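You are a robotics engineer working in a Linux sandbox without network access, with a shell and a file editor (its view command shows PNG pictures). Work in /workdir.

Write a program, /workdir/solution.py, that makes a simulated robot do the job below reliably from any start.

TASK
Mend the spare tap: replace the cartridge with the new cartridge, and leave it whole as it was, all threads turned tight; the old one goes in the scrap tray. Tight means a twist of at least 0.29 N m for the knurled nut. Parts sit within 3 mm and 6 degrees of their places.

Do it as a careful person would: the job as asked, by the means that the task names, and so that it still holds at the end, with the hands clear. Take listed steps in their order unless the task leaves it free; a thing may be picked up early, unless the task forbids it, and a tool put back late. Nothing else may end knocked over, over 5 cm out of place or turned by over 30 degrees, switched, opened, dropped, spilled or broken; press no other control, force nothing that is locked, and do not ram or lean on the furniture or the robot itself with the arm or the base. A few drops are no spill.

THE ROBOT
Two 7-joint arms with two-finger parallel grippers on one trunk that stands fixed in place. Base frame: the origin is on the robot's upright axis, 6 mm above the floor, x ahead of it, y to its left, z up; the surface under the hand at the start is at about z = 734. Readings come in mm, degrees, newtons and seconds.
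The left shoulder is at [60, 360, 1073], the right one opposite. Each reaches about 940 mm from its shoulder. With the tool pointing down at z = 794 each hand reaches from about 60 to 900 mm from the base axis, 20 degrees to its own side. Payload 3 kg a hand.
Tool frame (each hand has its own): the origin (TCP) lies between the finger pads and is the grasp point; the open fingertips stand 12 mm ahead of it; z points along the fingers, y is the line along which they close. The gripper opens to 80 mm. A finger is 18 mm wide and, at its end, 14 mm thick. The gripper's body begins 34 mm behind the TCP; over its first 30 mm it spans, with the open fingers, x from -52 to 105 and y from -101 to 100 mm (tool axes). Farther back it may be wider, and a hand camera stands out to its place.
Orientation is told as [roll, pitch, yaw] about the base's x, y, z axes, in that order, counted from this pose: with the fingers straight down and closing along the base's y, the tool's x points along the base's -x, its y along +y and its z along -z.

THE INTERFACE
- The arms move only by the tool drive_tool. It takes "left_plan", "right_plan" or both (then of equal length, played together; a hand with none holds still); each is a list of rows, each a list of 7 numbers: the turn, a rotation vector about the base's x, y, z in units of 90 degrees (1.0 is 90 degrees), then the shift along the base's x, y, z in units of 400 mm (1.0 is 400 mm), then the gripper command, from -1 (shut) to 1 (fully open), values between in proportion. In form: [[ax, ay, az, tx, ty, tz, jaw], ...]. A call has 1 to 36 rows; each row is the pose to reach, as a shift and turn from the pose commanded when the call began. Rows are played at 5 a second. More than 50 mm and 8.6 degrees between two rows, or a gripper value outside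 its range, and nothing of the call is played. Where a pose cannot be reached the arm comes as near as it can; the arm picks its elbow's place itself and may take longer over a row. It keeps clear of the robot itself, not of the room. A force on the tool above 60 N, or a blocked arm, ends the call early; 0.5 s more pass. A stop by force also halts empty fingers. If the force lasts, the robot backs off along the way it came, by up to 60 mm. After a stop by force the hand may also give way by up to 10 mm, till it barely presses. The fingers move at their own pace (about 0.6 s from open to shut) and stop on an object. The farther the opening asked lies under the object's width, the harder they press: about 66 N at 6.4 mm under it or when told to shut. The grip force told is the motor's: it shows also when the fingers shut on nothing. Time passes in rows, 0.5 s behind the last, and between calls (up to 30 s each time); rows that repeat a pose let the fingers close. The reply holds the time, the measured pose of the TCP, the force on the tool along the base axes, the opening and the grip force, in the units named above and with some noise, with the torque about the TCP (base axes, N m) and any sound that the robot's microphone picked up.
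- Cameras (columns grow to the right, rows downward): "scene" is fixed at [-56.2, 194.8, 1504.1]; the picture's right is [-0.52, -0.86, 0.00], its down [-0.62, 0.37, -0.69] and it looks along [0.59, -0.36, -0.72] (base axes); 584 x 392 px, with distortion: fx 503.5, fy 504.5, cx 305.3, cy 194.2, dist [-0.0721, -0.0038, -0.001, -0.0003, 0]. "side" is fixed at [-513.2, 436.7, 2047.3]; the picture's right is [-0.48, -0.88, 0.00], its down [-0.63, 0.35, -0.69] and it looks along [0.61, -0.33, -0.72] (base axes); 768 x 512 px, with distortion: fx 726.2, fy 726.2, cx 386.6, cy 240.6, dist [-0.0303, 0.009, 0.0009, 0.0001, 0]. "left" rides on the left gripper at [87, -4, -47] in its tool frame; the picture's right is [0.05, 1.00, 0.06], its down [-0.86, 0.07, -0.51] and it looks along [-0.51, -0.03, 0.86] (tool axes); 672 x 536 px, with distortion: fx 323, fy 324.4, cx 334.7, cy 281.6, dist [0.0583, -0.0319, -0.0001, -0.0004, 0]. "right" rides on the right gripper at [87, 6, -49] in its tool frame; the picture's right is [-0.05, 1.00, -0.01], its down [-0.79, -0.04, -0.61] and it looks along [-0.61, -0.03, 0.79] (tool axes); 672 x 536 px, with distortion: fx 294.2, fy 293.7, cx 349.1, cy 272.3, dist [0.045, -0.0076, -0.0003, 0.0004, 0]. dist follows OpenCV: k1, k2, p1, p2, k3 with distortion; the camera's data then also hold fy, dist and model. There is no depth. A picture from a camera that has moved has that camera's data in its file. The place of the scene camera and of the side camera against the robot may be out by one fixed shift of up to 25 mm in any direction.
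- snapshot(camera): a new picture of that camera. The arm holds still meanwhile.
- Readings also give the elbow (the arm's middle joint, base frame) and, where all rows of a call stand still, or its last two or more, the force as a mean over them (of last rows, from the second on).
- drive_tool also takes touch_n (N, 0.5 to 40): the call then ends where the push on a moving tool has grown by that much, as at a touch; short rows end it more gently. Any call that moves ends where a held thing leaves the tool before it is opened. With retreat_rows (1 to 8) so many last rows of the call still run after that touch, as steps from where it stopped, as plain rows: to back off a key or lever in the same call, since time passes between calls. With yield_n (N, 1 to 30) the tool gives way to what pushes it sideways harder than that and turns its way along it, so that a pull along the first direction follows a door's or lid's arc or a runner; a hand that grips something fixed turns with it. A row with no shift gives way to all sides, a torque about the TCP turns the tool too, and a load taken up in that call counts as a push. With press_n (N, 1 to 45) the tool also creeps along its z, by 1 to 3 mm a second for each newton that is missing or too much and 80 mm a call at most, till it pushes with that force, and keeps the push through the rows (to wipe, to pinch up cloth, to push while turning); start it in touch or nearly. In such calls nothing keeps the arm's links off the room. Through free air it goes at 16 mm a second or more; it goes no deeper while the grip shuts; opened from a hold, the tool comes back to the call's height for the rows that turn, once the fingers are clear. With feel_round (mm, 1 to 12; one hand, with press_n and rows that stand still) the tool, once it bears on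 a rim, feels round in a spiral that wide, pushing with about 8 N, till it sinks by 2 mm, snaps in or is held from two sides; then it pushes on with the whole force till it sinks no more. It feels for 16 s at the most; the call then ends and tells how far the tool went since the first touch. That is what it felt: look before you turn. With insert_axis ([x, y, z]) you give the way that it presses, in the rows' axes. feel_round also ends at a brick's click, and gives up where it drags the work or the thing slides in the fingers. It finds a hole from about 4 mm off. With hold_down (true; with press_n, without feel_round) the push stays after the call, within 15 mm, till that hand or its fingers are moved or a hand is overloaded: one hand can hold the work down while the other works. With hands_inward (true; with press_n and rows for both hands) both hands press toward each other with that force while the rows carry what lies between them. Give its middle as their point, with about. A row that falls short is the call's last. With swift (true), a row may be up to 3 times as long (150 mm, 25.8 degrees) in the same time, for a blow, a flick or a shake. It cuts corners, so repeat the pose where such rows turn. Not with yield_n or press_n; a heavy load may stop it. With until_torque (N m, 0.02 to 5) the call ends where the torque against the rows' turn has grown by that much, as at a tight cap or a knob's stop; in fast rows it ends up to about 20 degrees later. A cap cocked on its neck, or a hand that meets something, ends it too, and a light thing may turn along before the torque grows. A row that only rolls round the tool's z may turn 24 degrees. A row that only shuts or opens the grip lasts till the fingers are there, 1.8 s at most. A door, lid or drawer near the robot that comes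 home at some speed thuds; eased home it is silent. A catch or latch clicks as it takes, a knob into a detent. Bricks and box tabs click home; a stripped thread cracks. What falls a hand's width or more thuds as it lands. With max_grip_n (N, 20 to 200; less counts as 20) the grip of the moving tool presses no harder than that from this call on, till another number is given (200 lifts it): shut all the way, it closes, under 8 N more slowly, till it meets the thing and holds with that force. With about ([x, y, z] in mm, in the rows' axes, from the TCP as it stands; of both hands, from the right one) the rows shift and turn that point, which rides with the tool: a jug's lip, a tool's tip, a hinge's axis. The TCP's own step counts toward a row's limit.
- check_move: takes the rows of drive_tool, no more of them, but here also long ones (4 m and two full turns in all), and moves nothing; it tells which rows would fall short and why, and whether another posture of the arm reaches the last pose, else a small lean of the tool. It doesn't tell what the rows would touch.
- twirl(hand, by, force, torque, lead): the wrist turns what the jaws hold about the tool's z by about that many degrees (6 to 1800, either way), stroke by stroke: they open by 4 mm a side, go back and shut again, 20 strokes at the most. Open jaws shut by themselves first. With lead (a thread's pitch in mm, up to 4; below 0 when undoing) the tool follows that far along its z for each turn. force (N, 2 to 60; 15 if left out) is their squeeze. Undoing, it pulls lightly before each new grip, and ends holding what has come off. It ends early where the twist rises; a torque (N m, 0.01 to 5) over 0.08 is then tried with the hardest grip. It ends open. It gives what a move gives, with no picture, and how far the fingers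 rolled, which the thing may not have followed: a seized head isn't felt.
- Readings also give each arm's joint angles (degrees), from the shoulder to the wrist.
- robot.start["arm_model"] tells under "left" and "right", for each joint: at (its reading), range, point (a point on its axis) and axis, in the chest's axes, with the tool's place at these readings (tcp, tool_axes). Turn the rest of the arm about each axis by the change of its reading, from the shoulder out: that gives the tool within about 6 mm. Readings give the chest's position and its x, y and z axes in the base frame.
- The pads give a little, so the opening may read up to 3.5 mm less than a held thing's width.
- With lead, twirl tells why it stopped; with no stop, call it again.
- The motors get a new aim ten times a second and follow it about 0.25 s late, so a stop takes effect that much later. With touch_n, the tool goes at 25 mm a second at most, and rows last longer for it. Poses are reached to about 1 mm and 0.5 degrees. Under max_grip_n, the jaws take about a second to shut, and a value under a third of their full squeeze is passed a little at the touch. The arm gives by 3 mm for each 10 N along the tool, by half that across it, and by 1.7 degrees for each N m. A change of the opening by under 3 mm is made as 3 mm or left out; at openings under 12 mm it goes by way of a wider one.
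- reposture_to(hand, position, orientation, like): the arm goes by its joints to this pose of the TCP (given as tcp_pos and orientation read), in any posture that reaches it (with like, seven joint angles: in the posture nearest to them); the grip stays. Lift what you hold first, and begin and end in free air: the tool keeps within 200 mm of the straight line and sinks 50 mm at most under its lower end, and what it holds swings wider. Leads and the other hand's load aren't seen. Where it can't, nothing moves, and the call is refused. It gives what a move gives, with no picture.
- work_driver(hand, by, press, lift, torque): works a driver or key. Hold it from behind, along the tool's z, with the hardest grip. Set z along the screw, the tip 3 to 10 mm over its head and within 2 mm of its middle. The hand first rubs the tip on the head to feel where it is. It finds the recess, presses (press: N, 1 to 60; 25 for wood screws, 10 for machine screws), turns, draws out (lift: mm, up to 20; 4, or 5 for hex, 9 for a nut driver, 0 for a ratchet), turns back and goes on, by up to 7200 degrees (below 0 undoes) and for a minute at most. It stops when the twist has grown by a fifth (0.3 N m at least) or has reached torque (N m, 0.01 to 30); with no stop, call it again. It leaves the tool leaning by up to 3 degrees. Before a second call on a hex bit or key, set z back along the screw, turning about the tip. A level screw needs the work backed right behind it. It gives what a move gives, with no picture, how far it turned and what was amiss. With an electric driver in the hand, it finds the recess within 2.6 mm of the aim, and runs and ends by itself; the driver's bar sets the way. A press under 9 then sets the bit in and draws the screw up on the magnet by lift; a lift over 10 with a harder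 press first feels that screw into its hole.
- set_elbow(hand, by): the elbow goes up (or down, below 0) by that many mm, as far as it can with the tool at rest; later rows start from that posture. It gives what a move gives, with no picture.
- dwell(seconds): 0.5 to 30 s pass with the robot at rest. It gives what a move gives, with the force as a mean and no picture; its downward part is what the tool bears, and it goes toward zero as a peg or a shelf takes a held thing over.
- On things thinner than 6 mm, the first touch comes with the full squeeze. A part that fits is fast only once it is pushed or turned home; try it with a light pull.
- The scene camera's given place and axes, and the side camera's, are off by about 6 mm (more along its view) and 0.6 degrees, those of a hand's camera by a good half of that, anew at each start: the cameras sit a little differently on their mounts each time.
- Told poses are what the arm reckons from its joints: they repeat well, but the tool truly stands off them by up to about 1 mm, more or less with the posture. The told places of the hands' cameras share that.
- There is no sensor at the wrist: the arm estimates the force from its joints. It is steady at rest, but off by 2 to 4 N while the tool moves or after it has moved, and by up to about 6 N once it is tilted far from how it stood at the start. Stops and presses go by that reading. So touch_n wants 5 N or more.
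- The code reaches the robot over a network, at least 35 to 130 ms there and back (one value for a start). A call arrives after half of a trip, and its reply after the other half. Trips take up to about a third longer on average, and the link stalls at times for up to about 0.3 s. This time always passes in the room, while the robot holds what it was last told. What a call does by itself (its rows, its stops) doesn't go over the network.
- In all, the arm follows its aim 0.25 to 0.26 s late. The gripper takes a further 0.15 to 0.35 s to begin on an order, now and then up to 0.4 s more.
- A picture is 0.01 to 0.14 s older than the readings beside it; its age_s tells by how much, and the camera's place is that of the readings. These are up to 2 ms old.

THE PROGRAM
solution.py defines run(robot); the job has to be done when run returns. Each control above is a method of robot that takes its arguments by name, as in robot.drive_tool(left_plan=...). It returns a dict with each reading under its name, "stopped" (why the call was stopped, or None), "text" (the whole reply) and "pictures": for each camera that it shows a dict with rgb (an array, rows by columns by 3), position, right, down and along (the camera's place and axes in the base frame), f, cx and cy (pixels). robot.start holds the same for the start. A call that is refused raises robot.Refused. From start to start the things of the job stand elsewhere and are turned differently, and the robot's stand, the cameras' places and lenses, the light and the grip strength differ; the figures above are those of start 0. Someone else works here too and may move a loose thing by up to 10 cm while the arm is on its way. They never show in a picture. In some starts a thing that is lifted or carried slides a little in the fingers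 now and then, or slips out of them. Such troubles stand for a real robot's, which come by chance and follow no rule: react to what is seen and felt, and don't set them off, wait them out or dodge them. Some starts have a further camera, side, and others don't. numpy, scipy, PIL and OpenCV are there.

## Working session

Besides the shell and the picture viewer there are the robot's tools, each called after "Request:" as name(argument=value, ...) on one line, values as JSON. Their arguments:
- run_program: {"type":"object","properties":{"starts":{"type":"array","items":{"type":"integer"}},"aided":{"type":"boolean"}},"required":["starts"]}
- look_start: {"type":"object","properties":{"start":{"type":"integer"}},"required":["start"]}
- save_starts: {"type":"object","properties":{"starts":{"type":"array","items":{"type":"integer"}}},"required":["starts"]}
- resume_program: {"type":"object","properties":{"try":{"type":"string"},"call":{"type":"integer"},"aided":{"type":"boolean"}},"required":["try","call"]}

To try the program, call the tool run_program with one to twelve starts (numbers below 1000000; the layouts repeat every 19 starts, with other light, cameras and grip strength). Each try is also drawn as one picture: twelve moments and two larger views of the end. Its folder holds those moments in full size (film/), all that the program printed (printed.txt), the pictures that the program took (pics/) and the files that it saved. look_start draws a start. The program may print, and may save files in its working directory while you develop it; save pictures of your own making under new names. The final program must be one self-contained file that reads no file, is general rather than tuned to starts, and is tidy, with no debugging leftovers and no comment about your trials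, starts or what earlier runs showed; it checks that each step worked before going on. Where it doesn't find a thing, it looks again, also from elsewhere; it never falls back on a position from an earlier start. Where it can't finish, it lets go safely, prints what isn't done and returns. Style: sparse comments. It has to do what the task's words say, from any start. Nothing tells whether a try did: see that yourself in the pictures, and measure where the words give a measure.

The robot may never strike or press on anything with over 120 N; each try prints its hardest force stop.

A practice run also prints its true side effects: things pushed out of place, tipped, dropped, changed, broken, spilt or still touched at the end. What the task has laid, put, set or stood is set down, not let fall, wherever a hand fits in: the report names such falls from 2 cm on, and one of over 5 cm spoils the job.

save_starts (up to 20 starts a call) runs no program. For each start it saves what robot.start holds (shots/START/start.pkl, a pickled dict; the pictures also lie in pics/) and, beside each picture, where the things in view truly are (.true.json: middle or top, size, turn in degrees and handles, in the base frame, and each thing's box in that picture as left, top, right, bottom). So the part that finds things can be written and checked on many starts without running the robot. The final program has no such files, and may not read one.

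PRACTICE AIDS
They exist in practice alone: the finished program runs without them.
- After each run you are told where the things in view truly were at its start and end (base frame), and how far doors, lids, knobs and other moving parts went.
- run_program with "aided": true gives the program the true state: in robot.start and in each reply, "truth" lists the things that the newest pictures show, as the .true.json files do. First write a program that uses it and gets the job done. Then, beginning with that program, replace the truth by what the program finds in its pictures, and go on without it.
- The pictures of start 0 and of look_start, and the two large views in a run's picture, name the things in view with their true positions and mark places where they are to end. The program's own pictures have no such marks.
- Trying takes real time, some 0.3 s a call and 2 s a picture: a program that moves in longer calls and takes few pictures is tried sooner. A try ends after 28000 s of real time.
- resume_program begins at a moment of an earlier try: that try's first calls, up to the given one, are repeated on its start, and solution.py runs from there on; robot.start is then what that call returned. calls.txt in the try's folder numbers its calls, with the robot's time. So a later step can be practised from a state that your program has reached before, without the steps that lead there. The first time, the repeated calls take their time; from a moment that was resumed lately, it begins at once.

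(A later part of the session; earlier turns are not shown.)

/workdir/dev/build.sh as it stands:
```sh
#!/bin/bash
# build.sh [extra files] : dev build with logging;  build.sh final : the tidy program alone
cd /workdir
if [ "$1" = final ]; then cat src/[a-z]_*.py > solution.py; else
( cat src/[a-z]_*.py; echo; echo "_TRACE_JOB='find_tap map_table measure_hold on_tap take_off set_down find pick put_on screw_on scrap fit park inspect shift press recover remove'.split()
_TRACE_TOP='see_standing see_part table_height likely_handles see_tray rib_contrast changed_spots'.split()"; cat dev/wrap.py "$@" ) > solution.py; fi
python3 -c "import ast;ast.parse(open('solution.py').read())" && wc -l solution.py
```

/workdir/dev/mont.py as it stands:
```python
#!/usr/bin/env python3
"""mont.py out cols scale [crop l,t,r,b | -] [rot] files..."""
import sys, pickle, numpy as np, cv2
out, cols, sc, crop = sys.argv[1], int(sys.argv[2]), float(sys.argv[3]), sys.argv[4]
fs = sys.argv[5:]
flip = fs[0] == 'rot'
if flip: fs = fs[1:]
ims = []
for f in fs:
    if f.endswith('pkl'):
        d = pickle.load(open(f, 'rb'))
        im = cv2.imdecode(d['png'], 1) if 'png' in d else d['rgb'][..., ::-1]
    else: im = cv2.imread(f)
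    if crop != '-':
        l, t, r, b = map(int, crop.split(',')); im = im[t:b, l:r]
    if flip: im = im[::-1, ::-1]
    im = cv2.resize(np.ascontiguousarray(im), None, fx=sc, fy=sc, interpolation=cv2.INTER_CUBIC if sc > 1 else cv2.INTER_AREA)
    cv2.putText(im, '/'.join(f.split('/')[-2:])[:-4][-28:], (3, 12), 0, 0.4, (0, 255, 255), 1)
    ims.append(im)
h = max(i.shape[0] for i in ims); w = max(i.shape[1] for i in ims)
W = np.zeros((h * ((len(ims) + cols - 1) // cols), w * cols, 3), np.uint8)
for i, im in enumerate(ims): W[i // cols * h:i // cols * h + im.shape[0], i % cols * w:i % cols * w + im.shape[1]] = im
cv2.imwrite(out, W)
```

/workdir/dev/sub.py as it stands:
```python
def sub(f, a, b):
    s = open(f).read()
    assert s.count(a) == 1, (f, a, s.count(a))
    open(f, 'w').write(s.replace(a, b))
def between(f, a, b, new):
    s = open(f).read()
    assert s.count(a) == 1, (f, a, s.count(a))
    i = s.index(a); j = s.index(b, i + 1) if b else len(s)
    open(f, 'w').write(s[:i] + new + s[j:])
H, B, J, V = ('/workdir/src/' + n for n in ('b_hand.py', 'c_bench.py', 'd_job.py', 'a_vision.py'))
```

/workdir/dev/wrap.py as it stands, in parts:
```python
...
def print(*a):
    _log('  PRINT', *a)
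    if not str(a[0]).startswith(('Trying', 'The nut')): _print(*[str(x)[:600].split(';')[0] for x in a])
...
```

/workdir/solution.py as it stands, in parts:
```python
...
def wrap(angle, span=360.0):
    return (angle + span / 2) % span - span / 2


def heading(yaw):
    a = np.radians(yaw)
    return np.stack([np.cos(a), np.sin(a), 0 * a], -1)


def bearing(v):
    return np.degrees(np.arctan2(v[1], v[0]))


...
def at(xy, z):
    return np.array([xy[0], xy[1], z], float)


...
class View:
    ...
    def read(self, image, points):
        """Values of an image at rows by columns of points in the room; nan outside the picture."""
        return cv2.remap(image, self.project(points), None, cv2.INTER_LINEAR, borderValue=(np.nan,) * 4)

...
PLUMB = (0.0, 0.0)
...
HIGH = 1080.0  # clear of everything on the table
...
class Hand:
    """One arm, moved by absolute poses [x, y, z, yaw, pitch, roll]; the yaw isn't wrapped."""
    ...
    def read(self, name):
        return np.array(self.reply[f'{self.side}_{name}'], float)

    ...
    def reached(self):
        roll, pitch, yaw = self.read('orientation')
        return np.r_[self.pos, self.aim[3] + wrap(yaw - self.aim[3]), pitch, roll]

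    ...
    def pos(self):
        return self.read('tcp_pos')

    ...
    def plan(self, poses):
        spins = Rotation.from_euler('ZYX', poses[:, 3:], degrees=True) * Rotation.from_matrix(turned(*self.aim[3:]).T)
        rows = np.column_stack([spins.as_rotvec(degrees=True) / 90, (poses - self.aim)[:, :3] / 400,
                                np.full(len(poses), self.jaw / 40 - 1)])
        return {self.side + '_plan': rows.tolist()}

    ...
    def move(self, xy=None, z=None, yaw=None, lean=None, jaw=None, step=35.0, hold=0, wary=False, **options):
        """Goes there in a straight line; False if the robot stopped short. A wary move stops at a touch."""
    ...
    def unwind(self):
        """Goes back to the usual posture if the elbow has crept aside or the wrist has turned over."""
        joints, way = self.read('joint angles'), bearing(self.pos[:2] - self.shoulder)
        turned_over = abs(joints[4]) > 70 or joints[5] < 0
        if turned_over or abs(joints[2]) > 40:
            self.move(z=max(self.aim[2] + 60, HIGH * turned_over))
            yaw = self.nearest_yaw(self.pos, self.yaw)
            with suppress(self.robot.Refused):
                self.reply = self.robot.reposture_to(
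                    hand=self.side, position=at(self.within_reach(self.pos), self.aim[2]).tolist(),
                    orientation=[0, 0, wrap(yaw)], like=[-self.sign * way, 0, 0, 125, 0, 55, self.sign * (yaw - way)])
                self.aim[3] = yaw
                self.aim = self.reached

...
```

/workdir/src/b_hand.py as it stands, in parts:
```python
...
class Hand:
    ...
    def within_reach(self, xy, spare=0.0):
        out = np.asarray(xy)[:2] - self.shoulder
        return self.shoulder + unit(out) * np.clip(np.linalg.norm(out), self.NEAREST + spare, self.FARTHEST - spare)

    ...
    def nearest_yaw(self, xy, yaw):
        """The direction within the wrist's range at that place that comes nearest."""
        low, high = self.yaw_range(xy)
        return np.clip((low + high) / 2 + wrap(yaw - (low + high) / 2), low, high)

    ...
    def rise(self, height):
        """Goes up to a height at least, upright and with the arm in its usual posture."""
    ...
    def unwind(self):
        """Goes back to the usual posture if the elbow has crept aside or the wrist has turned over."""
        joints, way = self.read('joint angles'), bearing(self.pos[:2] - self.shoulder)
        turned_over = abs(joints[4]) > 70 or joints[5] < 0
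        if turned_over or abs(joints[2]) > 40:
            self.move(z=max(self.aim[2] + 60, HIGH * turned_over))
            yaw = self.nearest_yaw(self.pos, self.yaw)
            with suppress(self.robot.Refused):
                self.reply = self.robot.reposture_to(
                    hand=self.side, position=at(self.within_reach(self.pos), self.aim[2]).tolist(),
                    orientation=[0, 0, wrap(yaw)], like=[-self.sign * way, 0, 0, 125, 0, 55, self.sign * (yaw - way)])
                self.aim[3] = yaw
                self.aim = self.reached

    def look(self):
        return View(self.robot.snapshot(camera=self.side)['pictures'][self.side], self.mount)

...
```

Request:
resume_program(try="044_start2037", call=469)

```text
start 2037: the program ran to its end; ended at 984 s after 10 calls; force stops 0; side effects: mx handle is still touched; picture: runs/047_start2037/film.png
truly, at the start (base frame, mm): new cartridge middle [545.0, 134.0, 776.0], turned 140.0 degrees; cover dome middle [484.0, 20.0, 839.0], turned -93.0 degrees; mixer handle middle [452.0, 22.0, 879.0], turned -93.0 degrees; scrap top [502.0, -143.0, 743.0], turned -86.0 degrees; pink soap bottle middle [624.0, -304.0, 788.0], turned -88.0 degrees; palm brush middle [475.0, -293.0, 776.0], turned -131.0 degrees; scrap tray middle [502.0, -143.0, 751.0], turned -86.0 degrees; green soap bottle middle [652.0, -405.0, 788.0], turned -88.0 degrees; pink pump head middle [496.0, -410.0, 749.0], turned -101.0 degrees; cream gift box right lid wing middle [605.0, 420.0, 740.0], turned to 0.0 degrees (shut 90.0, open 0.0); cream gift box right back ear middle [523.0, 448.0, 740.0], turned to 0.0 degrees (shut 90.0, open 0.0); cream gift box right inner wall middle [415.0, 421.0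, 740.0], turned to 0.0 degrees (shut 90.0, open 0.0); cream gift box right wall top middle [429.0, 450.0, 740.0], turned to 0.0 degrees (shut 90.0, open 0.0); cream gift box right outer wall middle [444.0, 479.0, 740.0], turned to -0.0 degrees (shut 90.0, open 0.0)
truly, at the end (base frame, mm): new cartridge middle [482.0, 21.0, 841.0], turned -93.0 degrees; cover dome middle [484.0, 20.0, 839.0], turned -93.0 degrees; mixer handle middle [488.0, 185.0, 1067.0], turned -18.0 degrees; cartridge middle [497.0, -141.0, 780.0], turned -89.0 degrees; scrap top [502.0, -143.0, 743.0], turned -86.0 degrees; drip grid middle [417.0, -519.0, 749.0], turned -88.0 degrees; spare tap leaflet middle [810.0, 36.0, 871.0], turned -88.0 degrees; scrap tray middle [502.0, -143.0, 751.0], turned -86.0 degrees
truly, parts that move: cream gift box right lid wing turns from 90 (shut) to 0 (open) degrees: 0 at the start, 0 to 0 on the way, 0 at the end; cream gift box right back ear turns from 90 (shut) to 0 (open) degrees: 0 at the start, 0 to 0 on the way, 0 at the end; cream gift box right inner wall turns from 90 (shut) to 0 (open) degrees: 0 at the start, 0 to 0 on the way, 0 at the end; cream gift box right wall top turns from 90 (shut) to 0 (open) degrees: 0 at the start, 0 to 0 on the way, 0 at the end; cream gift box right outer wall turns from 90 (shut) to 0 (open) degrees: -0 at the start, -0 to -0 on the way, -0 at the end; cream gift box lid turns from 90 (shut) to 0 (open) degrees: -0 at the start, -0 to -0 on the way, -0 at the end; cream gift box tuck flap turns from 90 (shut) to 0 (open) degrees: -0 at the start, -0 to -0 on the way, -0 at the end
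up  [475.2, 155.1, 1078.9] [-5.6, 49.6, 158.1] [-20.3, -26.1, 33.4, 145.8, -112.8, -13.2, -63.3] []
-190 it found no way there; nothing moved
-170 it found no way there; nothing moved
-150 it found no way there; nothing moved
-120 it found no way there; nothing moved
-90 it found no way there; nothing moved
-73 it found no way there; nothing moved
-40 it found no way there; nothing moved
0 it found no way there; nothing moved
40 it found no way there; nothing moved
```

```bash
cd /workdir && cat > /tmp/p.py <<'E'

def _show(tag, s):
    print(tag, (s['stopped'] or '')[:110], *(s.get('left_' + k) for k in ('tcp_pos', 'orientation', 'joint angles')), [l[:200] for l in s['text'].splitlines() if 'reach' in l])
def run(robot):
    h = Hand(robot, 'left'); h.jaw = 0; h.aim[3] -= 360; h.lean = tuple(h.aim[4:])
    h.move(z=HIGH); _show('up', h.reply)
    way = bearing(h.pos[:2] - h.shoulder)
    print(robot.check_move(**h.plan(np.array([np.r_[h.aim[:4], 0, 0]])))['text'][:600])
    out = heading(np.array([way]))[0]
    out = np.r_[out[:2], 0]
    p = at(h.pos, HIGH)
    L = [-way, 0, 0, 125, 0, 55, -150]
    for tag, kw in (('same orient like', dict(position=p, orientation=h.read('orientation'), like=L)),
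                    ('far 150', dict(position=p + 150 * out, orientation=[0, 0, 170], like=L)),
                    ('high', dict(position=p + 150 * Z, orientation=[0, 0, 170], like=L)),
                    ('low', dict(position=p - 80 * Z, orientation=[0, 0, 170], like=L)),
                    ('nolike', dict(position=p, orientation=[0, 0, 170])),
                    ('nolike -70', dict(position=p, orientation=[0, 0, -70])),
                    ):
        try:
            r = robot.reposture_to(hand='left', **{k: np.array(v, float).tolist() for k, v in kw.items()})
            _show(f'ok {tag}', r); print(r['text'][:400]); break
        except robot.Refused as e:
            print(tag, e)
E
cat src/[a-z]_*.py /tmp/p.py > solution.py
```

```text
(no output)
```

Request:
resume_program(try="044_start2037", call=469)

```text
start 2037: the program ran to its end; ended at 986 s after 3 calls; force stops 0; side effects: mx handle is still touched; picture: runs/048_start2037/film.png
truly, at the start (base frame, mm): new cartridge middle [545.0, 134.0, 776.0], turned 140.0 degrees; cover dome middle [484.0, 20.0, 839.0], turned -93.0 degrees; mixer handle middle [452.0, 22.0, 879.0], turned -93.0 degrees; scrap top [502.0, -143.0, 743.0], turned -86.0 degrees; pink soap bottle middle [624.0, -304.0, 788.0], turned -88.0 degrees; palm brush middle [475.0, -293.0, 776.0], turned -131.0 degrees; scrap tray middle [502.0, -143.0, 751.0], turned -86.0 degrees; green soap bottle middle [652.0, -405.0, 788.0], turned -88.0 degrees; pink pump head middle [496.0, -410.0, 749.0], turned -101.0 degrees; cream gift box right lid wing middle [605.0, 420.0, 740.0], turned to 0.0 degrees (shut 90.0, open 0.0); cream gift box right back ear middle [523.0, 448.0, 740.0], turned to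 0.0 degrees (shut 90.0, open 0.0); cream gift box right inner wall middle [415.0, 421.0, 740.0], turned to 0.0 degrees (shut 90.0, open 0.0); cream gift box right wall top middle [429.0, 450.0, 740.0], turned to 0.0 degrees (shut 90.0, open 0.0); cream gift box right outer wall middle [444.0, 479.0, 740.0], turned to -0.0 degrees (shut 90.0, open 0.0)
truly, at the end (base frame, mm): new cartridge middle [482.0, 21.0, 841.0], turned -93.0 degrees; cover dome middle [484.0, 20.0, 839.0], turned -93.0 degrees; mixer handle middle [487.0, 185.0, 1068.0], turned -18.0 degrees; cartridge middle [497.0, -141.0, 780.0], turned -89.0 degrees; scrap top [502.0, -143.0, 743.0], turned -86.0 degrees; drip grid middle [417.0, -519.0, 749.0], turned -88.0 degrees; spare tap leaflet middle [810.0, 36.0, 871.0], turned -88.0 degrees; scrap tray middle [502.0, -143.0, 751.0], turned -86.0 degrees
truly, parts that move: cream gift box right lid wing turns from 90 (shut) to 0 (open) degrees: 0 at the start, 0 to 0 on the way, 0 at the end; cream gift box right back ear turns from 90 (shut) to 0 (open) degrees: 0 at the start, 0 to 0 on the way, 0 at the end; cream gift box right inner wall turns from 90 (shut) to 0 (open) degrees: 0 at the start, 0 to 0 on the way, 0 at the end; cream gift box right wall top turns from 90 (shut) to 0 (open) degrees: 0 at the start, 0 to 0 on the way, 0 at the end; cream gift box right outer wall turns from 90 (shut) to 0 (open) degrees: -0 at the start, -0 to -0 on the way, -0 at the end; cream gift box lid turns from 90 (shut) to 0 (open) degrees: -0 at the start, -0 to -0 on the way, -0 at the end; cream gift box tuck flap turns from 90 (shut) to 0 (open) degrees: -0 at the start, -0 to -0 on the way, -0 at the end
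up  [475.2, 155.1, 1078.9] [-5.6, 49.6, 158.1] [-20.3, -26.1, 33.4, 145.8, -112.8, -13.2, -63.3] []
left hand would fall short: row 1 (row 1: joint 5, 6 at its end (1 is at the shoulder); short by 1.0 mm and 33.0 degrees; another posture of the arm reaches the last pose)
ok same orient like  [475.1, 155.3, 1080.7] [-5.5, 49.6, 158.3] [-5.0, -27.6, 21.4, 160.4, -54.8, -8.0, -122.9] []
time: 985.9
left_tcp_pos: [475.1, 155.3, 1080.7]
left_orientation: [-5.5, 49.6, 158.3]
left_wrist_force: [-0.8, -1.6, -1.6]
left_ft_torque: [0.19, -0.23, 0.27]
left_opening: 38.8
left_grasp_force: 53.0
left_joint angles: [-5.0, -27.6, 21.4, 160.4, -54.8, -8.0, -122.9]
left_elbow: [-16.0, 322.9, 1389.1]
right_tcp_pos: [331.4, -539.8, 1150.2]
right_orientation: [0.0, 0.0, 0.0]
right_wrist_force: [0.
```

```bash
cd /workdir && sed -i "s/for tag, kw in (('same orient like', dict(position=p, orientation=h.read('orientation'), like=L)),/for tag, kw in (/" /tmp/p.py && cat src/[a-z]_*.py /tmp/p.py > solution.py
```

```text
(no output)
```

Request:
resume_program(try="044_start2037", call=469)

```text
start 2037: the program ran to its end; ended at 984 s after 7 calls; force stops 0; side effects: mx handle is still touched; picture: runs/049_start2037/film.png
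truly, at the start (base frame, mm): new cartridge middle [545.0, 134.0, 776.0], turned 140.0 degrees; cover dome middle [484.0, 20.0, 839.0], turned -93.0 degrees; mixer handle middle [452.0, 22.0, 879.0], turned -93.0 degrees; scrap top [502.0, -143.0, 743.0], turned -86.0 degrees; pink soap bottle middle [624.0, -304.0, 788.0], turned -88.0 degrees; palm brush middle [475.0, -293.0, 776.0], turned -131.0 degrees; scrap tray middle [502.0, -143.0, 751.0], turned -86.0 degrees; green soap bottle middle [652.0, -405.0, 788.0], turned -88.0 degrees; pink pump head middle [496.0, -410.0, 749.0], turned -101.0 degrees; cream gift box right lid wing middle [605.0, 420.0, 740.0], turned to 0.0 degrees (shut 90.0, open 0.0); cream gift box right back ear middle [523.0, 448.0, 740.0], turned to 0.0 degrees (shut 90.0, open 0.0); cream gift box right inner wall middle [415.0, 421.0, 740.0], turned to 0.0 degrees (shut 90.0, open 0.0); cream gift box right wall top middle [429.0, 450.0, 740.0], turned to 0.0 degrees (shut 90.0, open 0.0); cream gift box right outer wall middle [444.0, 479.0, 740.0], turned to -0.0 degrees (shut 90.0, open 0.0)
truly, at the end (base frame, mm): new cartridge middle [482.0, 21.0, 841.0], turned -93.0 degrees; cover dome middle [484.0, 20.0, 839.0], turned -93.0 degrees; mixer handle middle [488.0, 185.0, 1067.0], turned -18.0 degrees; cartridge middle [497.0, -141.0, 780.0], turned -89.0 degrees; scrap top [502.0, -143.0, 743.0], turned -86.0 degrees; drip grid middle [417.0, -519.0, 749.0], turned -88.0 degrees; spare tap leaflet middle [810.0, 36.0, 871.0], turned -88.0 degrees; scrap tray middle [502.0, -143.0, 751.0], turned -86.0 degrees
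truly, parts that move: cream gift box right lid wing turns from 90 (shut) to 0 (open) degrees: 0 at the start, 0 to 0 on the way, 0 at the end; cream gift box right back ear turns from 90 (shut) to 0 (open) degrees: 0 at the start, 0 to 0 on the way, 0 at the end; cream gift box right inner wall turns from 90 (shut) to 0 (open) degrees: 0 at the start, 0 to 0 on the way, 0 at the end; cream gift box right wall top turns from 90 (shut) to 0 (open) degrees: 0 at the start, 0 to 0 on the way, 0 at the end; cream gift box right outer wall turns from 90 (shut) to 0 (open) degrees: -0 at the start, -0 to -0 on the way, -0 at the end; cream gift box lid turns from 90 (shut) to 0 (open) degrees: -0 at the start, -0 to -0 on the way, -0 at the end; cream gift box tuck flap turns from 90 (shut) to 0 (open) degrees: -0 at the start, -0 to -0 on the way, -0 at the end
up  [475.2, 155.1, 1078.9] [-5.6, 49.6, 158.1] [-20.3, -26.1, 33.4, 145.8, -112.8, -13.2, -63.3] []
left hand would fall short: row 1 (row 1: joint 5, 6 at its end (1 is at the shoulder); short by 1.0 mm and 33.0 degrees; another posture of the arm reaches the last pose)
far 150 it found no way there; nothing moved
high it found no way there; nothing moved
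low it found no way there; nothing moved
nolike it found no way there; nothing moved
nolike -70 it found no way there; nothing moved
```

```bash
cd /workdir && cat > /tmp/p.py <<'E'

def _show(tag, s):
    print(tag, (s['stopped'] or '')[:110], *(s.get('left_' + k) for k in ('tcp_pos', 'orientation', 'joint angles')), [l[:200] for l in s['text'].splitlines() if 'reach' in l])
def run(robot):
    h = Hand(robot, 'left'); h.jaw = 0; h.aim[3] -= 360; h.lean = tuple(h.aim[4:])
    h.move(z=HIGH); _show('up', h.reply)
    way = bearing(h.pos[:2] - h.shoulder)
    p = at(h.pos, HIGH)
    L = [-way, 0, 0, 125, 0, 55, -176]
    for share in (0, .1, .2, .3, .4, .5, .6, .7, .8, .9, 1):
        try:
            r = robot.reposture_to(hand='left', position=p.tolist(), orientation=(h.read('orientation') * (share, share, 1)).tolist(), like=L)
            _show(f'ok {share}', r); break
        except robot.Refused as e:
            print(share, e)
    h.reply = r; h.aim = h.reached
    h.move(lean=PLUMB); _show('plumb', h.reply)
E
cat src/[a-z]_*.py /tmp/p.py > solution.py
```

```text
(no output)
```

Request:
resume_program(try="044_start2037", call=469)

```text
start 2037: the program ran to its end; ended at 988 s after 13 calls; force stops 0; side effects: mx handle is still touched; picture: runs/050_start2037/film.png
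truly, at the start (base frame, mm): new cartridge middle [545.0, 134.0, 776.0], turned 140.0 degrees; cover dome middle [484.0, 20.0, 839.0], turned -93.0 degrees; mixer handle middle [452.0, 22.0, 879.0], turned -93.0 degrees; scrap top [502.0, -143.0, 743.0], turned -86.0 degrees; pink soap bottle middle [624.0, -304.0, 788.0], turned -88.0 degrees; palm brush middle [475.0, -293.0, 776.0], turned -131.0 degrees; scrap tray middle [502.0, -143.0, 751.0], turned -86.0 degrees; green soap bottle middle [652.0, -405.0, 788.0], turned -88.0 degrees; pink pump head middle [496.0, -410.0, 749.0], turned -101.0 degrees; cream gift box right lid wing middle [605.0, 420.0, 740.0], turned to 0.0 degrees (shut 90.0, open 0.0); cream gift box right back ear middle [523.0, 448.0, 740.0], turned to 0.0 degrees (shut 90.0, open 0.0); cream gift box right inner wall middle [415.0, 421.0, 740.0], turned to 0.0 degrees (shut 90.0, open 0.0); cream gift box right wall top middle [429.0, 450.0, 740.0], turned to 0.0 degrees (shut 90.0, open 0.0); cream gift box right outer wall middle [444.0, 479.0, 740.0], turned to -0.0 degrees (shut 90.0, open 0.0)
truly, at the end (base frame, mm): new cartridge middle [482.0, 21.0, 841.0], turned -93.0 degrees; cover dome middle [484.0, 20.0, 839.0], turned -93.0 degrees; mixer handle middle [479.0, 189.0, 1069.0], turned -22.0 degrees; cartridge middle [497.0, -141.0, 780.0], turned -89.0 degrees; scrap top [502.0, -143.0, 743.0], turned -86.0 degrees; drip grid middle [417.0, -519.0, 749.0], turned -88.0 degrees; spare tap leaflet middle [810.0, 36.0, 871.0], turned -88.0 degrees; scrap tray middle [502.0, -143.0, 751.0], turned -86.0 degrees
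truly, parts that move: cream gift box right lid wing turns from 90 (shut) to 0 (open) degrees: 0 at the start, 0 to 0 on the way, 0 at the end; cream gift box right back ear turns from 90 (shut) to 0 (open) degrees: 0 at the start, 0 to 0 on the way, 0 at the end; cream gift box right inner wall turns from 90 (shut) to 0 (open) degrees: 0 at the start, 0 to 0 on the way, 0 at the end; cream gift box right wall top turns from 90 (shut) to 0 (open) degrees: 0 at the start, 0 to 0 on the way, 0 at the end; cream gift box right outer wall turns from 90 (shut) to 0 (open) degrees: -0 at the start, -0 to -0 on the way, -0 at the end; cream gift box lid turns from 90 (shut) to 0 (open) degrees: -0 at the start, -0 to -0 on the way, -0 at the end; cream gift box tuck flap turns from 90 (shut) to 0 (open) degrees: -0 at the start, -0 to -0 on the way, -0 at the end
up  [475.3, 155.2, 1079.1] [-5.6, 49.6, 158.1] [-20.5, -26.2, 33.6, 145.8, -112.7, -13.3, -63.3] []
0 it found no way there; nothing moved
0.1 it found no way there; nothing moved
0.2 it found no way there; nothing moved
0.3 it found no way there; nothing moved
0.4 it found no way there; nothing moved
0.5 it found no way there; nothing moved
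0.6 it found no way there; nothing moved
0.7 it found no way there; nothing moved
0.8 it found no way there; nothing moved
0.9 it found no way there; nothing moved
ok 1  [475.4, 155.7, 1080.6] [-5.6, 49.7, 158.0] [-5.6, -27.5, 21.6, 160.1, -56.1, -8.5, -122.0] []
plumb  [475.3, 155.6, 1080.2] [-0.1, -0.1, 157.8] [52.0, -16.3, -24.2, 133.4, -7.6, 61.8, -169.9] []
```

```bash
cd /workdir && grep -c reposture runs/*/calls.txt | awk -F: '$2>0' | wc -l; grep -h reposture runs/*/calls.txt | wc -l; grep -h -B1 -A1 reposture runs/044_start2037/calls.txt | head -20; grep -l -i "found no way" runs/*/printed.txt; grep -h -i "reposture" runs/02*/printed.txt runs/030*/printed.txt 2>/dev/null | head -8
```

```text
96
505
254 535.7 s drive_tool
255 538.0 s reposture_to
256 542.0 s drive_tool
--
410 860.3 s drive_tool
411 862.2 s reposture_to
412 867.1 s drive_tool
--
615 1015.0 s drive_tool
616 1020.4 s reposture_to
617 1023.3 s drive_tool
runs/046_start2037/printed.txt
runs/047_start2037/printed.txt
runs/049_start2037/printed.txt
runs/050_start2037/printed.txt
```

```bash
cd /workdir && python3 - <<'E'
exec(open('/workdir/dev/sub.py').read())
between(B,"            yaw = self.nearest_yaw(self.pos, self.yaw)\n            with suppress","    def look(self):",'''            upright = np.r_[self.within_reach(self.pos), self.aim[2], self.nearest_yaw(self.pos, self.yaw), PLUMB]
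            if not self.reposture(upright):
                self.reposture(self.reached)

    def reposture(self, pose):
        """Goes to a pose by the joints, in the usual posture; False if the robot finds no way."""
        way, (yaw, pitch, roll) = bearing(pose[:2] - self.shoulder), pose[3:]
        try:
            self.reply = self.robot.reposture_to(
                hand=self.side, position=pose[:3].tolist(), orientation=[roll, pitch, wrap(yaw)],
                like=[-self.sign * way, 0, 0, 125, 0, 55, self.sign * (yaw - way)])
        except self.robot.Refused:
            return False
        self.aim[3] = yaw
        self.aim = self.reached
        return True

''')
sub(B,"joints, way = self.read('joint angles'), bearing(self.pos[:2] - self.shoulder)","joints = self.read('joint angles')")
E
sed -n 130,182p src/b_hand.py
cat > /tmp/p.py <<'E'

def _show(tag, s):
    print(tag, (s['stopped'] or '')[:110], *(s.get('left_' + k) for k in ('tcp_pos', 'orientation', 'joint angles')), [l[:200] for l in s['text'].splitlines() if 'reach' in l])
def run(robot):
    for name in ('drive_tool', 'reposture_to'):
        def w(f=getattr(robot, name), name=name, **k):
            try: r = f(**k)
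            except robot.Refused as e:
                print(name, 'refused'); raise
            _show(name, r); return r
        setattr(robot, name, w)
    h = Hand(robot, 'left'); h.jaw = 0; h.aim[3] -= 360; h.lean = tuple(h.aim[4:])
    try: h.rise(h.aim[2])
    except Mishap as m: print(m)
E
cat src/[a-z]_*.py /tmp/p.py > solution.py
```

```text
            self.aim = self.reached

    def back_off(self, by, **options):
        goal = self.aim[:3] + by * turned(*self.aim[3:])[:, 2]
        return self.move(goal, goal[2], **options)

    def rise(self, height):
        """Goes up to a height at least, upright and with the arm in its usual posture."""
        wary = self.lean != PLUMB
        if self.aim[2] < height - 1:
            self.move(z=height, step=25, wary=wary)
        for _ in range(2):
            self.unwind()
            there = self.aim[2] > height - 1 and abs(self.aim[4:]).max() < 1
            self.lean = PLUMB
            if there or self.move(z=max(self.aim[2], height), step=25, wary=wary):
                return
        raise Mishap(f'the {self.side} arm could not rise')

    def unwind(self):
        """Goes back to the usual posture if the elbow has crept aside or the wrist has turned over."""
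        joints, way = self.read('joint angles'), bearing(self.pos[:2] - self.shoulder)
        turned_over = abs(joints[4]) > 70 or joints[5] < 0
        if turned_over or abs(joints[2]) > 40:
            self.move(z=max(self.aim[2] + 60, HIGH * turned_over))
            yaw = self.nearest_yaw(self.pos, self.yaw)
            with suppress(self.robot.Refused):
                self.reply = self.robot.reposture_to(
                    hand=self.side, position=at(self.within_reach(self.pos), self.aim[2]).tolist(),
                    orientation=[0, 0, wrap(yaw)], like=[-self.sign * way, 0, 0, 125, 0, 55, self.sign * (yaw - way)])
                self.aim[3] = yaw
                self.aim = self.reached

    def look(self):
        return View(self.robot.snapshot(camera=self.side)['pictures'][self.side], self.mount)

    def stow(self):
        self.rise(HIGH)
        self.move((330, 540 * self.sign), 1150, 0, jaw=80, step=45)


def gripper_boxes(opening):
    """Lower and upper corners of pads, fingers, body, camera and wrist, with x the way the hand faces and z up."""
    spans = ((-9, 9, opening / 2 + 15, -12, 6), (-11, 11, opening / 2 + 27, 6, 34), (-22, 22, 103, 34, 60),
             (-33, 33, 103, 60, 100), (-105, 52, 21, 44, 56), (-116, 52, 21, 56, 100), (-65, 65, 103, 100, 300))
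    return np.array([((back, -half, low), (front, half, high)) for back, front, half, low, high in spans], np.float32)


def clearance(obstacles, tcps, rot, opening):
    """The least gap between some points and the gripper as it comes in along its fingers, for each place of the TCP."""
    x, y, z = (np.float32(obstacles @ axis) - np.float32(np.atleast_2d(tcps) @ axis)[:, None] for axis in rot.T)
    gaps = [reduce(np.maximum, (low[0] - x, x - high[0], abs(y) - high[1], low[2] - z, z - 300)).min(1)
            for low, high in gripper_boxes(opening)]Traceback (most recent call last):
  File "<stdin>", line 2, in <module>
  File "<string>", line 7, in between
AssertionError: ('/workdir/src/c_bench.py', '            yaw = self.nearest_yaw(self.pos, self.yaw)\n            with suppress', 0)
```

Request:
resume_program(try="044_start2037", call=469)

```text
start 2037: the program ran to its end; ended at 987 s after 2 calls; force stops 0; side effects: none; picture: runs/051_start2037/film.png
truly, at the start (base frame, mm): new cartridge middle [545.0, 134.0, 776.0], turned 140.0 degrees; cover dome middle [484.0, 20.0, 839.0], turned -93.0 degrees; mixer handle middle [452.0, 22.0, 879.0], turned -93.0 degrees; scrap top [502.0, -143.0, 743.0], turned -86.0 degrees; pink soap bottle middle [624.0, -304.0, 788.0], turned -88.0 degrees; palm brush middle [475.0, -293.0, 776.0], turned -131.0 degrees; scrap tray middle [502.0, -143.0, 751.0], turned -86.0 degrees; green soap bottle middle [652.0, -405.0, 788.0], turned -88.0 degrees; pink pump head middle [496.0, -410.0, 749.0], turned -101.0 degrees; cream gift box right lid wing middle [605.0, 420.0, 740.0], turned to 0.0 degrees (shut 90.0, open 0.0); cream gift box right back ear middle [523.0, 448.0, 740.0],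 turned to 0.0 degrees (shut 90.0, open 0.0); cream gift box right inner wall middle [415.0, 421.0, 740.0], turned to 0.0 degrees (shut 90.0, open 0.0); cream gift box right wall top middle [429.0, 450.0, 740.0], turned to 0.0 degrees (shut 90.0, open 0.0); cream gift box right outer wall middle [444.0, 479.0, 740.0], turned to -0.0 degrees (shut 90.0, open 0.0)
truly, at the end (base frame, mm): new cartridge middle [482.0, 21.0, 841.0], turned -93.0 degrees; cover dome middle [484.0, 20.0, 839.0], turned -93.0 degrees; mixer handle middle [501.0, 205.0, 751.0], turned -15.0 degrees; cartridge middle [497.0, -141.0, 780.0], turned -89.0 degrees; scrap top [502.0, -143.0, 743.0], turned -86.0 degrees; drip grid middle [417.0, -519.0, 749.0], turned -88.0 degrees; spare tap leaflet middle [810.0, 36.0, 871.0], turned -88.0 degrees; scrap tray middle [502.0, -143.0, 751.0], turned -86.0 degrees; cream gift box right lid wing middle [605.0, 420.0, 740.0], turned to 0.0 degrees (shut 90.0, open 0.0)
truly, parts that move: cream gift box right lid wing turns from 90 (shut) to 0 (open) degrees: 0 at the start, 0 to 0 on the way, 0 at the end; cream gift box right back ear turns from 90 (shut) to 0 (open) degrees: 0 at the start, 0 to 0 on the way, 0 at the end; cream gift box right inner wall turns from 90 (shut) to 0 (open) degrees: 0 at the start, 0 to 0 on the way, 0 at the end; cream gift box right wall top turns from 90 (shut) to 0 (open) degrees: 0 at the start, 0 to 0 on the way, 0 at the end; cream gift box right outer wall turns from 90 (shut) to 0 (open) degrees: -0 at the start, -0 to -0 on the way, -0 at the end; cream gift box lid turns from 90 (shut) to 0 (open) degrees: -0 at the start, -0 to -0 on the way, -0 at the end; cream gift box tuck flap turns from 90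 (shut) to 0 (open) degrees: -0 at the start, -0 to -0 on the way, -0 at the end
drive_tool  [474.8, 155.7, 1079.5] [-6.0, 49.5, 157.8] [-21.3, -26.5, 34.1, 145.9, -112.3, -13.7, -63.8] []
reposture_to  [474.5, 155.9, 1079.8] [0.1, 0.0, 157.9] [24.4, -15.0, 1.7, 133.8, 0.6, 61.2, -176.4] []
```

```bash
cd /workdir && python3 - <<'E'
exec(open('/workdir/dev/sub.py').read())
between(H,"            yaw = self.nearest_yaw(self.pos, self.yaw)\n            with suppress","    def look(self):",'''            upright = np.r_[self.within_reach(self.pos), self.aim[2], self.nearest_yaw(self.pos, self.yaw), PLUMB]
            if not self.reposture(upright):
                self.reposture(self.reached)

    def reposture(self, pose):
        """Goes to a pose by the joints, in the usual posture; False if the robot finds no way."""
        way, (yaw, pitch, roll) = bearing(pose[:2] - self.shoulder), pose[3:]
        try:
            self.reply = self.robot.reposture_to(
                hand=self.side, position=pose[:3].tolist(), orientation=[roll, pitch, wrap(yaw)],
                like=[-self.sign * way, 0, 0, 125, 0, 55, self.sign * (yaw - way)])
        except self.robot.Refused:
            return False
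        self.aim[3] = yaw
        self.aim = self.reached
        return True

''')
sub(H,"joints, way = self.read('joint angles'), bearing(self.pos[:2] - self.shoulder)","joints = self.read('joint angles')")
E
sed -n 147,178p src/b_hand.py
sed -i "s/for k in ('tcp_pos', 'orientation', 'joint angles')/for k in ('tcp_pos', 'orientation', 'joint angles', 'opening')/" /tmp/p.py
cat src/[a-z]_*.py /tmp/p.py > solution.py
```

```text
        raise Mishap(f'the {self.side} arm could not rise')

    def unwind(self):
        """Goes back to the usual posture if the elbow has crept aside or the wrist has turned over."""
        joints = self.read('joint angles')
        turned_over = abs(joints[4]) > 70 or joints[5] < 0
        if turned_over or abs(joints[2]) > 40:
            self.move(z=max(self.aim[2] + 60, HIGH * turned_over))
            upright = np.r_[self.within_reach(self.pos), self.aim[2], self.nearest_yaw(self.pos, self.yaw), PLUMB]
            if not self.reposture(upright):
                self.reposture(self.reached)

    def reposture(self, pose):
        """Goes to a pose by the joints, in the usual posture; False if the robot finds no way."""
        way, (yaw, pitch, roll) = bearing(pose[:2] - self.shoulder), pose[3:]
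        try:
            self.reply = self.robot.reposture_to(
                hand=self.side, position=pose[:3].tolist(), orientation=[roll, pitch, wrap(yaw)],
                like=[-self.sign * way, 0, 0, 125, 0, 55, self.sign * (yaw - way)])
        except self.robot.Refused:
            return False
        self.aim[3] = yaw
        self.aim = self.reached
        return True

    def look(self):
        return View(self.robot.snapshot(camera=self.side)['pictures'][self.side], self.mount)

    def stow(self):
        self.rise(HIGH)
        self.move((330, 540 * self.sign), 1150, 0, jaw=80, step=45)
```

Request:
resume_program(try="044_start2037", call=469)

```text
start 2037: the program ran to its end; ended at 988 s after 4 calls; force stops 0; side effects: mx handle is still touched; picture: runs/052_start2037/film.png
truly, at the start (base frame, mm): new cartridge middle [545.0, 134.0, 776.0], turned 140.0 degrees; cover dome middle [484.0, 20.0, 839.0], turned -93.0 degrees; mixer handle middle [452.0, 22.0, 879.0], turned -93.0 degrees; scrap top [502.0, -143.0, 743.0], turned -86.0 degrees; pink soap bottle middle [624.0, -304.0, 788.0], turned -88.0 degrees; palm brush middle [475.0, -293.0, 776.0], turned -131.0 degrees; scrap tray middle [502.0, -143.0, 751.0], turned -86.0 degrees; green soap bottle middle [652.0, -405.0, 788.0], turned -88.0 degrees; pink pump head middle [496.0, -410.0, 749.0], turned -101.0 degrees; cream gift box right lid wing middle [605.0, 420.0, 740.0], turned to 0.0 degrees (shut 90.0, open 0.0); cream gift box right back ear middle [523.0, 448.0, 740.0], turned to 0.0 degrees (shut 90.0, open 0.0); cream gift box right inner wall middle [415.0, 421.0, 740.0], turned to 0.0 degrees (shut 90.0, open 0.0); cream gift box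 right wall top middle [429.0, 450.0, 740.0], turned to 0.0 degrees (shut 90.0, open 0.0); cream gift box right outer wall middle [444.0, 479.0, 740.0], turned to -0.0 degrees (shut 90.0, open 0.0)
truly, at the end (base frame, mm): new cartridge middle [482.0, 21.0, 841.0], turned -93.0 degrees; cover dome middle [484.0, 20.0, 839.0], turned -93.0 degrees; mixer handle middle [478.0, 188.0, 1067.0], turned -22.0 degrees; cartridge middle [497.0, -141.0, 780.0], turned -89.0 degrees; scrap top [502.0, -143.0, 743.0], turned -86.0 degrees; drip grid middle [417.0, -519.0, 749.0], turned -88.0 degrees; spare tap leaflet middle [810.0, 36.0, 871.0], turned -88.0 degrees; scrap tray middle [502.0, -143.0, 751.0], turned -86.0 degrees; cream gift box right lid wing middle [605.0, 420.0, 740.0], turned to 0.0 degrees (shut 90.0, open 0.0)
truly, parts that move: cream gift box right lid wing turns from 90 (shut) to 0 (open) degrees: 0 at the start, 0 to 0 on the way, 0 at the end; cream gift box right back ear turns from 90 (shut) to 0 (open) degrees: 0 at the start, 0 to 0 on the way, 0 at the end; cream gift box right inner wall turns from 90 (shut) to 0 (open) degrees: 0 at the start, 0 to 0 on the way, 0 at the end; cream gift box right wall top turns from 90 (shut) to 0 (open) degrees: 0 at the start, 0 to 0 on the way, 0 at the end; cream gift box right outer wall turns from 90 (shut) to 0 (open) degrees: -0 at the start, -0 to -0 on the way, -0 at the end; cream gift box lid turns from 90 (shut) to 0 (open) degrees: -0 at the start, -0 to -0 on the way, -0 at the end; cream gift box tuck flap turns from 90 (shut) to 0 (open) degrees: -0 at the start, -0 to -0 on the way, -0 at the end
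drive_tool  [475.2, 155.1, 1078.9] [-5.6, 49.6, 158.1] [-20.3, -26.1, 33.4, 145.8, -112.8, -13.2, -63.3] 38.8 []
reposture_to refused
reposture_to  [475.5, 155.3, 1078.5] [-5.7, 49.7, 158.1] [-7.1, -27.4, 22.6, 159.5, -59.3, -8.8, -118.8] 38.8 []
drive_tool  [474.3, 155.2, 1078.5] [-0.1, -0.1, 158.1] [51.4, -16.2, -23.6, 133.7, -7.4, 61.6, -169.7] 38.8 []
```

```bash
cd /workdir && dev/build.sh final && awk 'length>120' solution.py; cp -r src dev/old/src12; cp solution.py dev/old/final4.py; python3 -m pyflakes solution.py 2>/dev/null | head
```

```text
1590 solution.py
```

Request:
run_program(starts=[2037])

```text
start 2037: the program ran to its end; ended at 1083 s after 490 calls; force stops 1, the hardest at 60 N; side effects: none; picture: runs/053_start2037/film.png
truly, at the start (base frame, mm): new cartridge middle [545.0, 134.0, 776.0], turned 140.0 degrees; cover dome middle [484.0, 20.0, 839.0], turned -93.0 degrees; mixer handle middle [452.0, 22.0, 879.0], turned -93.0 degrees; scrap top [502.0, -143.0, 743.0], turned -86.0 degrees; pink soap bottle middle [624.0, -304.0, 788.0], turned -88.0 degrees; palm brush middle [475.0, -293.0, 776.0], turned -131.0 degrees; scrap tray middle [502.0, -143.0, 751.0], turned -86.0 degrees; green soap bottle middle [652.0, -405.0, 788.0], turned -88.0 degrees; pink pump head middle [496.0, -410.0, 749.0], turned -101.0 degrees; cream gift box right lid wing middle [605.0, 420.0, 740.0], turned to 0.0 degrees (shut 90.0, open 0.0); cream gift box right back ear middle [523.0, 448.0, 740.0], turned to 0.0 degrees (shut 90.0, open 0.0); cream gift box right inner wall middle [415.0, 421.0, 740.0], turned to 0.0 degrees (shut 90.0, open 0.0); cream gift box right wall top middle [429.0, 450.0, 740.0], turned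 to 0.0 degrees (shut 90.0, open 0.0); cream gift box right outer wall middle [444.0, 479.0, 740.0], turned to -0.0 degrees (shut 90.0, open 0.0)
truly, at the end (base frame, mm): new cartridge middle [482.0, 20.0, 842.0], turned -93.0 degrees; cover dome middle [484.0, 20.0, 839.0], turned -93.0 degrees; mixer handle middle [452.0, 22.0, 879.0], turned -93.0 degrees; cartridge middle [496.0, -144.0, 780.0], turned -89.0 degrees; scrap top [502.0, -143.0, 743.0], turned -86.0 degrees; cream gift box right front ear middle [372.0, 523.0, 740.0], turned to -0.0 degrees (shut 90.0, open 0.0); drip grid middle [417.0, -519.0, 749.0], turned -88.0 degrees; cream gift box front wall middle [422.0, 626.0, 740.0], turned to 0.0 degrees (shut 90.0, open 0.0); cream gift box right outer wall middle [444.0, 479.0, 740.0], turned to -0.0 degrees (shut 90.0, open 0.0); cream gift box right wall top middle [429.0, 450.0, 740.0], turned to 0.0 degrees (shut 90.0, open 0.0); cream gift box right inner wall middle [415.0, 421.0, 740.0], turned to 0.0 degrees (shut 90.0, open 0.0); cream gift box middle [498.0, 589.0, 740.0], turned -116.0 degrees
truly, parts that move: cream gift box right lid wing turns from 90 (shut) to 0 (open) degrees: 0 at the start, 0 to 0 on the way, 0 at the end; cream gift box right back ear turns from 90 (shut) to 0 (open) degrees: 0 at the start, 0 to 0 on the way, 0 at the end; cream gift box right inner wall turns from 90 (shut) to 0 (open) degrees: 0 at the start, 0 to 0 on the way, 0 at the end; cream gift box right wall top turns from 90 (shut) to 0 (open) degrees: 0 at the start, 0 to 0 on the way, 0 at the end; cream gift box right outer wall turns from 90 (shut) to 0 (open) degrees: -0 at the start, -0 to -0 on the way, -0 at the end; cream gift box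 right front ear turns from 90 (shut) to 0 (open) degrees: -0 at the start, -0 to -0 on the way, -0 at the end; cream gift box lid turns from 90 (shut) to 0 (open) degrees: -0 at the start, -0 to -0 on the way, -0 at the end; cream gift box tuck flap turns from 90 (shut) to 0 (open) degrees: -0 at the start, -0 to -0 on the way, -0 at the end
The nut is tightened with 0.79 N m.
Trying to fit the handle: it slipped out of the fingers.
Trying to fit the handle: it was no longer there.
The tap is mended.
```

View /workdir/runs/053_start2037/film.png

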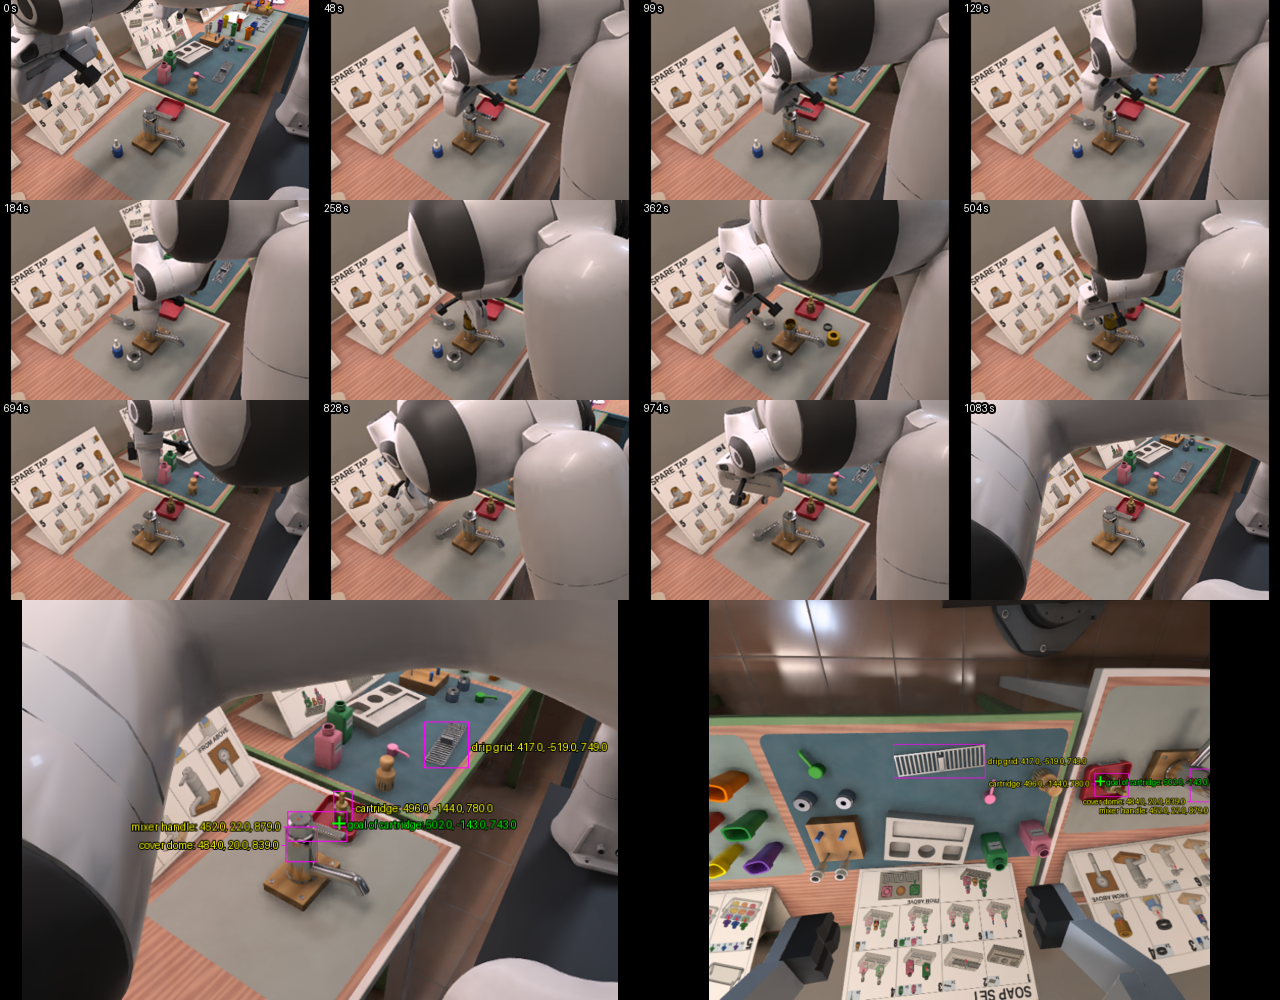

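```bash
cd /workdir && ls runs/053_start2037 runs/053_start2037/film; cat runs/053_start2037/printed.txt; grep -v -E "drive_tool$|snapshot$|reposture_to$|check_move$" runs/053_start2037/calls.txt | head; ls runs/053_start2037/pics | grep png | tr '\n' ' '
```

```text
runs/053_start2037:
calls.txt
film
film.png
pics
printed.txt
solution.py

runs/053_start2037/film:
00_0s.png
01_48s.png
02_99s.png
03_129s.png
04_184s.png
05_258s.png
06_362s.png
07_504s.png
08_694s.png
09_828s.png
10_974s.png
11_1083s.png
The nut is tightened with 0.79 N m.
Trying to fit the handle: it slipped out of the fingers.
Trying to fit the handle: it was no longer there.
The tap is mended.
000_left.png 000_right.png 000_scene.png 000_side.png 003_left.png 006_left.png 008_left.png 010_left.png 013_left.png 015_left.png 018_left.png 020_left.png 023_left.png 025_left.png 028_left.png 039_left.png 042_left.png 044_left.png 047_left.png 051_left.png 059_left.png 067_left.png 070_left.png 077_left.png 085_left.png 091_left.png 095_left.png 101_left.png 157_left.png 164_left.png 167_left.png 173_left.png 179_left.png 186_left.png 189_left.png 195_left.png 201_left.png 206_left.png 208_left.png 211_left.png 214_left.png 215_left.png 218_left.png 221_left.png 223_left.png 225_left.png 235_left.png 236_left.png 248_left.png 250_left.png 253_left.png 255_left.png 265_left.png 272_left.png 275_left.png 279_left.png 286_left.png 344_left.png 347_left.png 349_left.png 357_left.png 378_left.png 381_left.png 383_left.png 394_left.png 397_left.png 399_left.png 404_left.png 406_left.png 408_left.png 410_left.png 412_left.png 414_left.png 416_left.png 419_left.png 421_left.png 423_left.png 441_left.png 449_left.png 451_left.png 453_left.png 457_left.png 463_left.png 465_left.png 467_left.png 488_left.png 495_left.png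 498_left.png 500_left.png 504_left.png 513_left.png 536_left.png 539_left.png 540_left.png 
```

```bash
cd /workdir && awk '$1>=356 && $1<=540 {printf "%s:%.1f%s ", $1, $2-p, substr($4,1,1)} {p=$2}' runs/053_start2037/calls.txt; cd runs/053_start2037/pics && python3 /workdir/dev/mont.py /workdir/my/x.png 4 0.5 - 419_left.png 423_left.png 441_left.png 449_left.png 453_left.png 457_left.png 463_left.png 467_left.png 488_left.png 495_left.png 500_left.png 513_left.png
```

```text
356:0.7d 357:1.0d 358:0.0s 359:2.7d 360:0.1s 361:2.7d 362:0.1s 363:2.8d 364:0.0s 365:1.9d 366:0.0s 367:3.8d 368:0.0s 369:3.8d 370:0.0s 371:31.5d 372:0.1s 373:3.7d 374:0.1s 375:3.7d 376:0.0s 377:30.1c 378:0.0c 379:1.6d 380:1.1d 381:5.5d 382:0.9d 383:2.7d 384:2.0d 385:1.9d 386:0.8c 387:4.9d 388:1.2d 389:1.3d 390:1.1d 391:5.2d 392:2.0d 393:0.0s 394:4.1d 395:1.6d 396:1.5d 397:5.6d 398:1.1d 399:2.2d 400:0.0s 401:3.8d 402:0.0s 403:3.8d 404:0.0s 405:31.0d 406:5.7d 407:0.0s 408:1.8d 409:1.4d 410:1.2d 411:1.3d 412:1.2d 413:0.0s 414:3.8d 415:0.0s 416:3.8d 417:0.0s 418:30.1c 419:0.0c 420:0.0c 421:2.4d 422:1.1d 423:5.3d 424:0.9d 425:1.0d 426:0.9d 427:2.8d 428:1.9d 429:1.9d 430:0.8c 431:5.0d 432:1.1d 433:1.4d 434:1.1d 435:5.2d 436:1.9d 437:0.1s 438:3.8d 439:1.6d 440:1.5d 441:5.5d 442:1.1d 443:2.5d 444:0.1s 445:3.7d 446:0.1s 447:3.7d 448:0.1s 449:34.7d 450:0.8d 451:5.7d 452:0.0s 453:1.0d 454:0.9d 455:2.4d 456:1.9d 457:1.1d 458:1.8d 459:2.5d 460:0.1s 461:2.1d 462:0.8d 463:2.5d 464:1.6d 465:1.5d 466:1.4d 467:1.0d 468:1.5d 469:2.0d 470:0.9d 471:0.9d 472:1.0d 473:0.9d 474:1.0d 475:0.9d 476:0.9d 477:1.0d 478:0.7d 479:1.5d 480:1.2d 481:4.7d 482:1.6d 483:0.0s 484:4.8d 485:2.6d 486:0.0s 487:0.3s 488:4.9d 489:4.8d 490:2.5d 
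```

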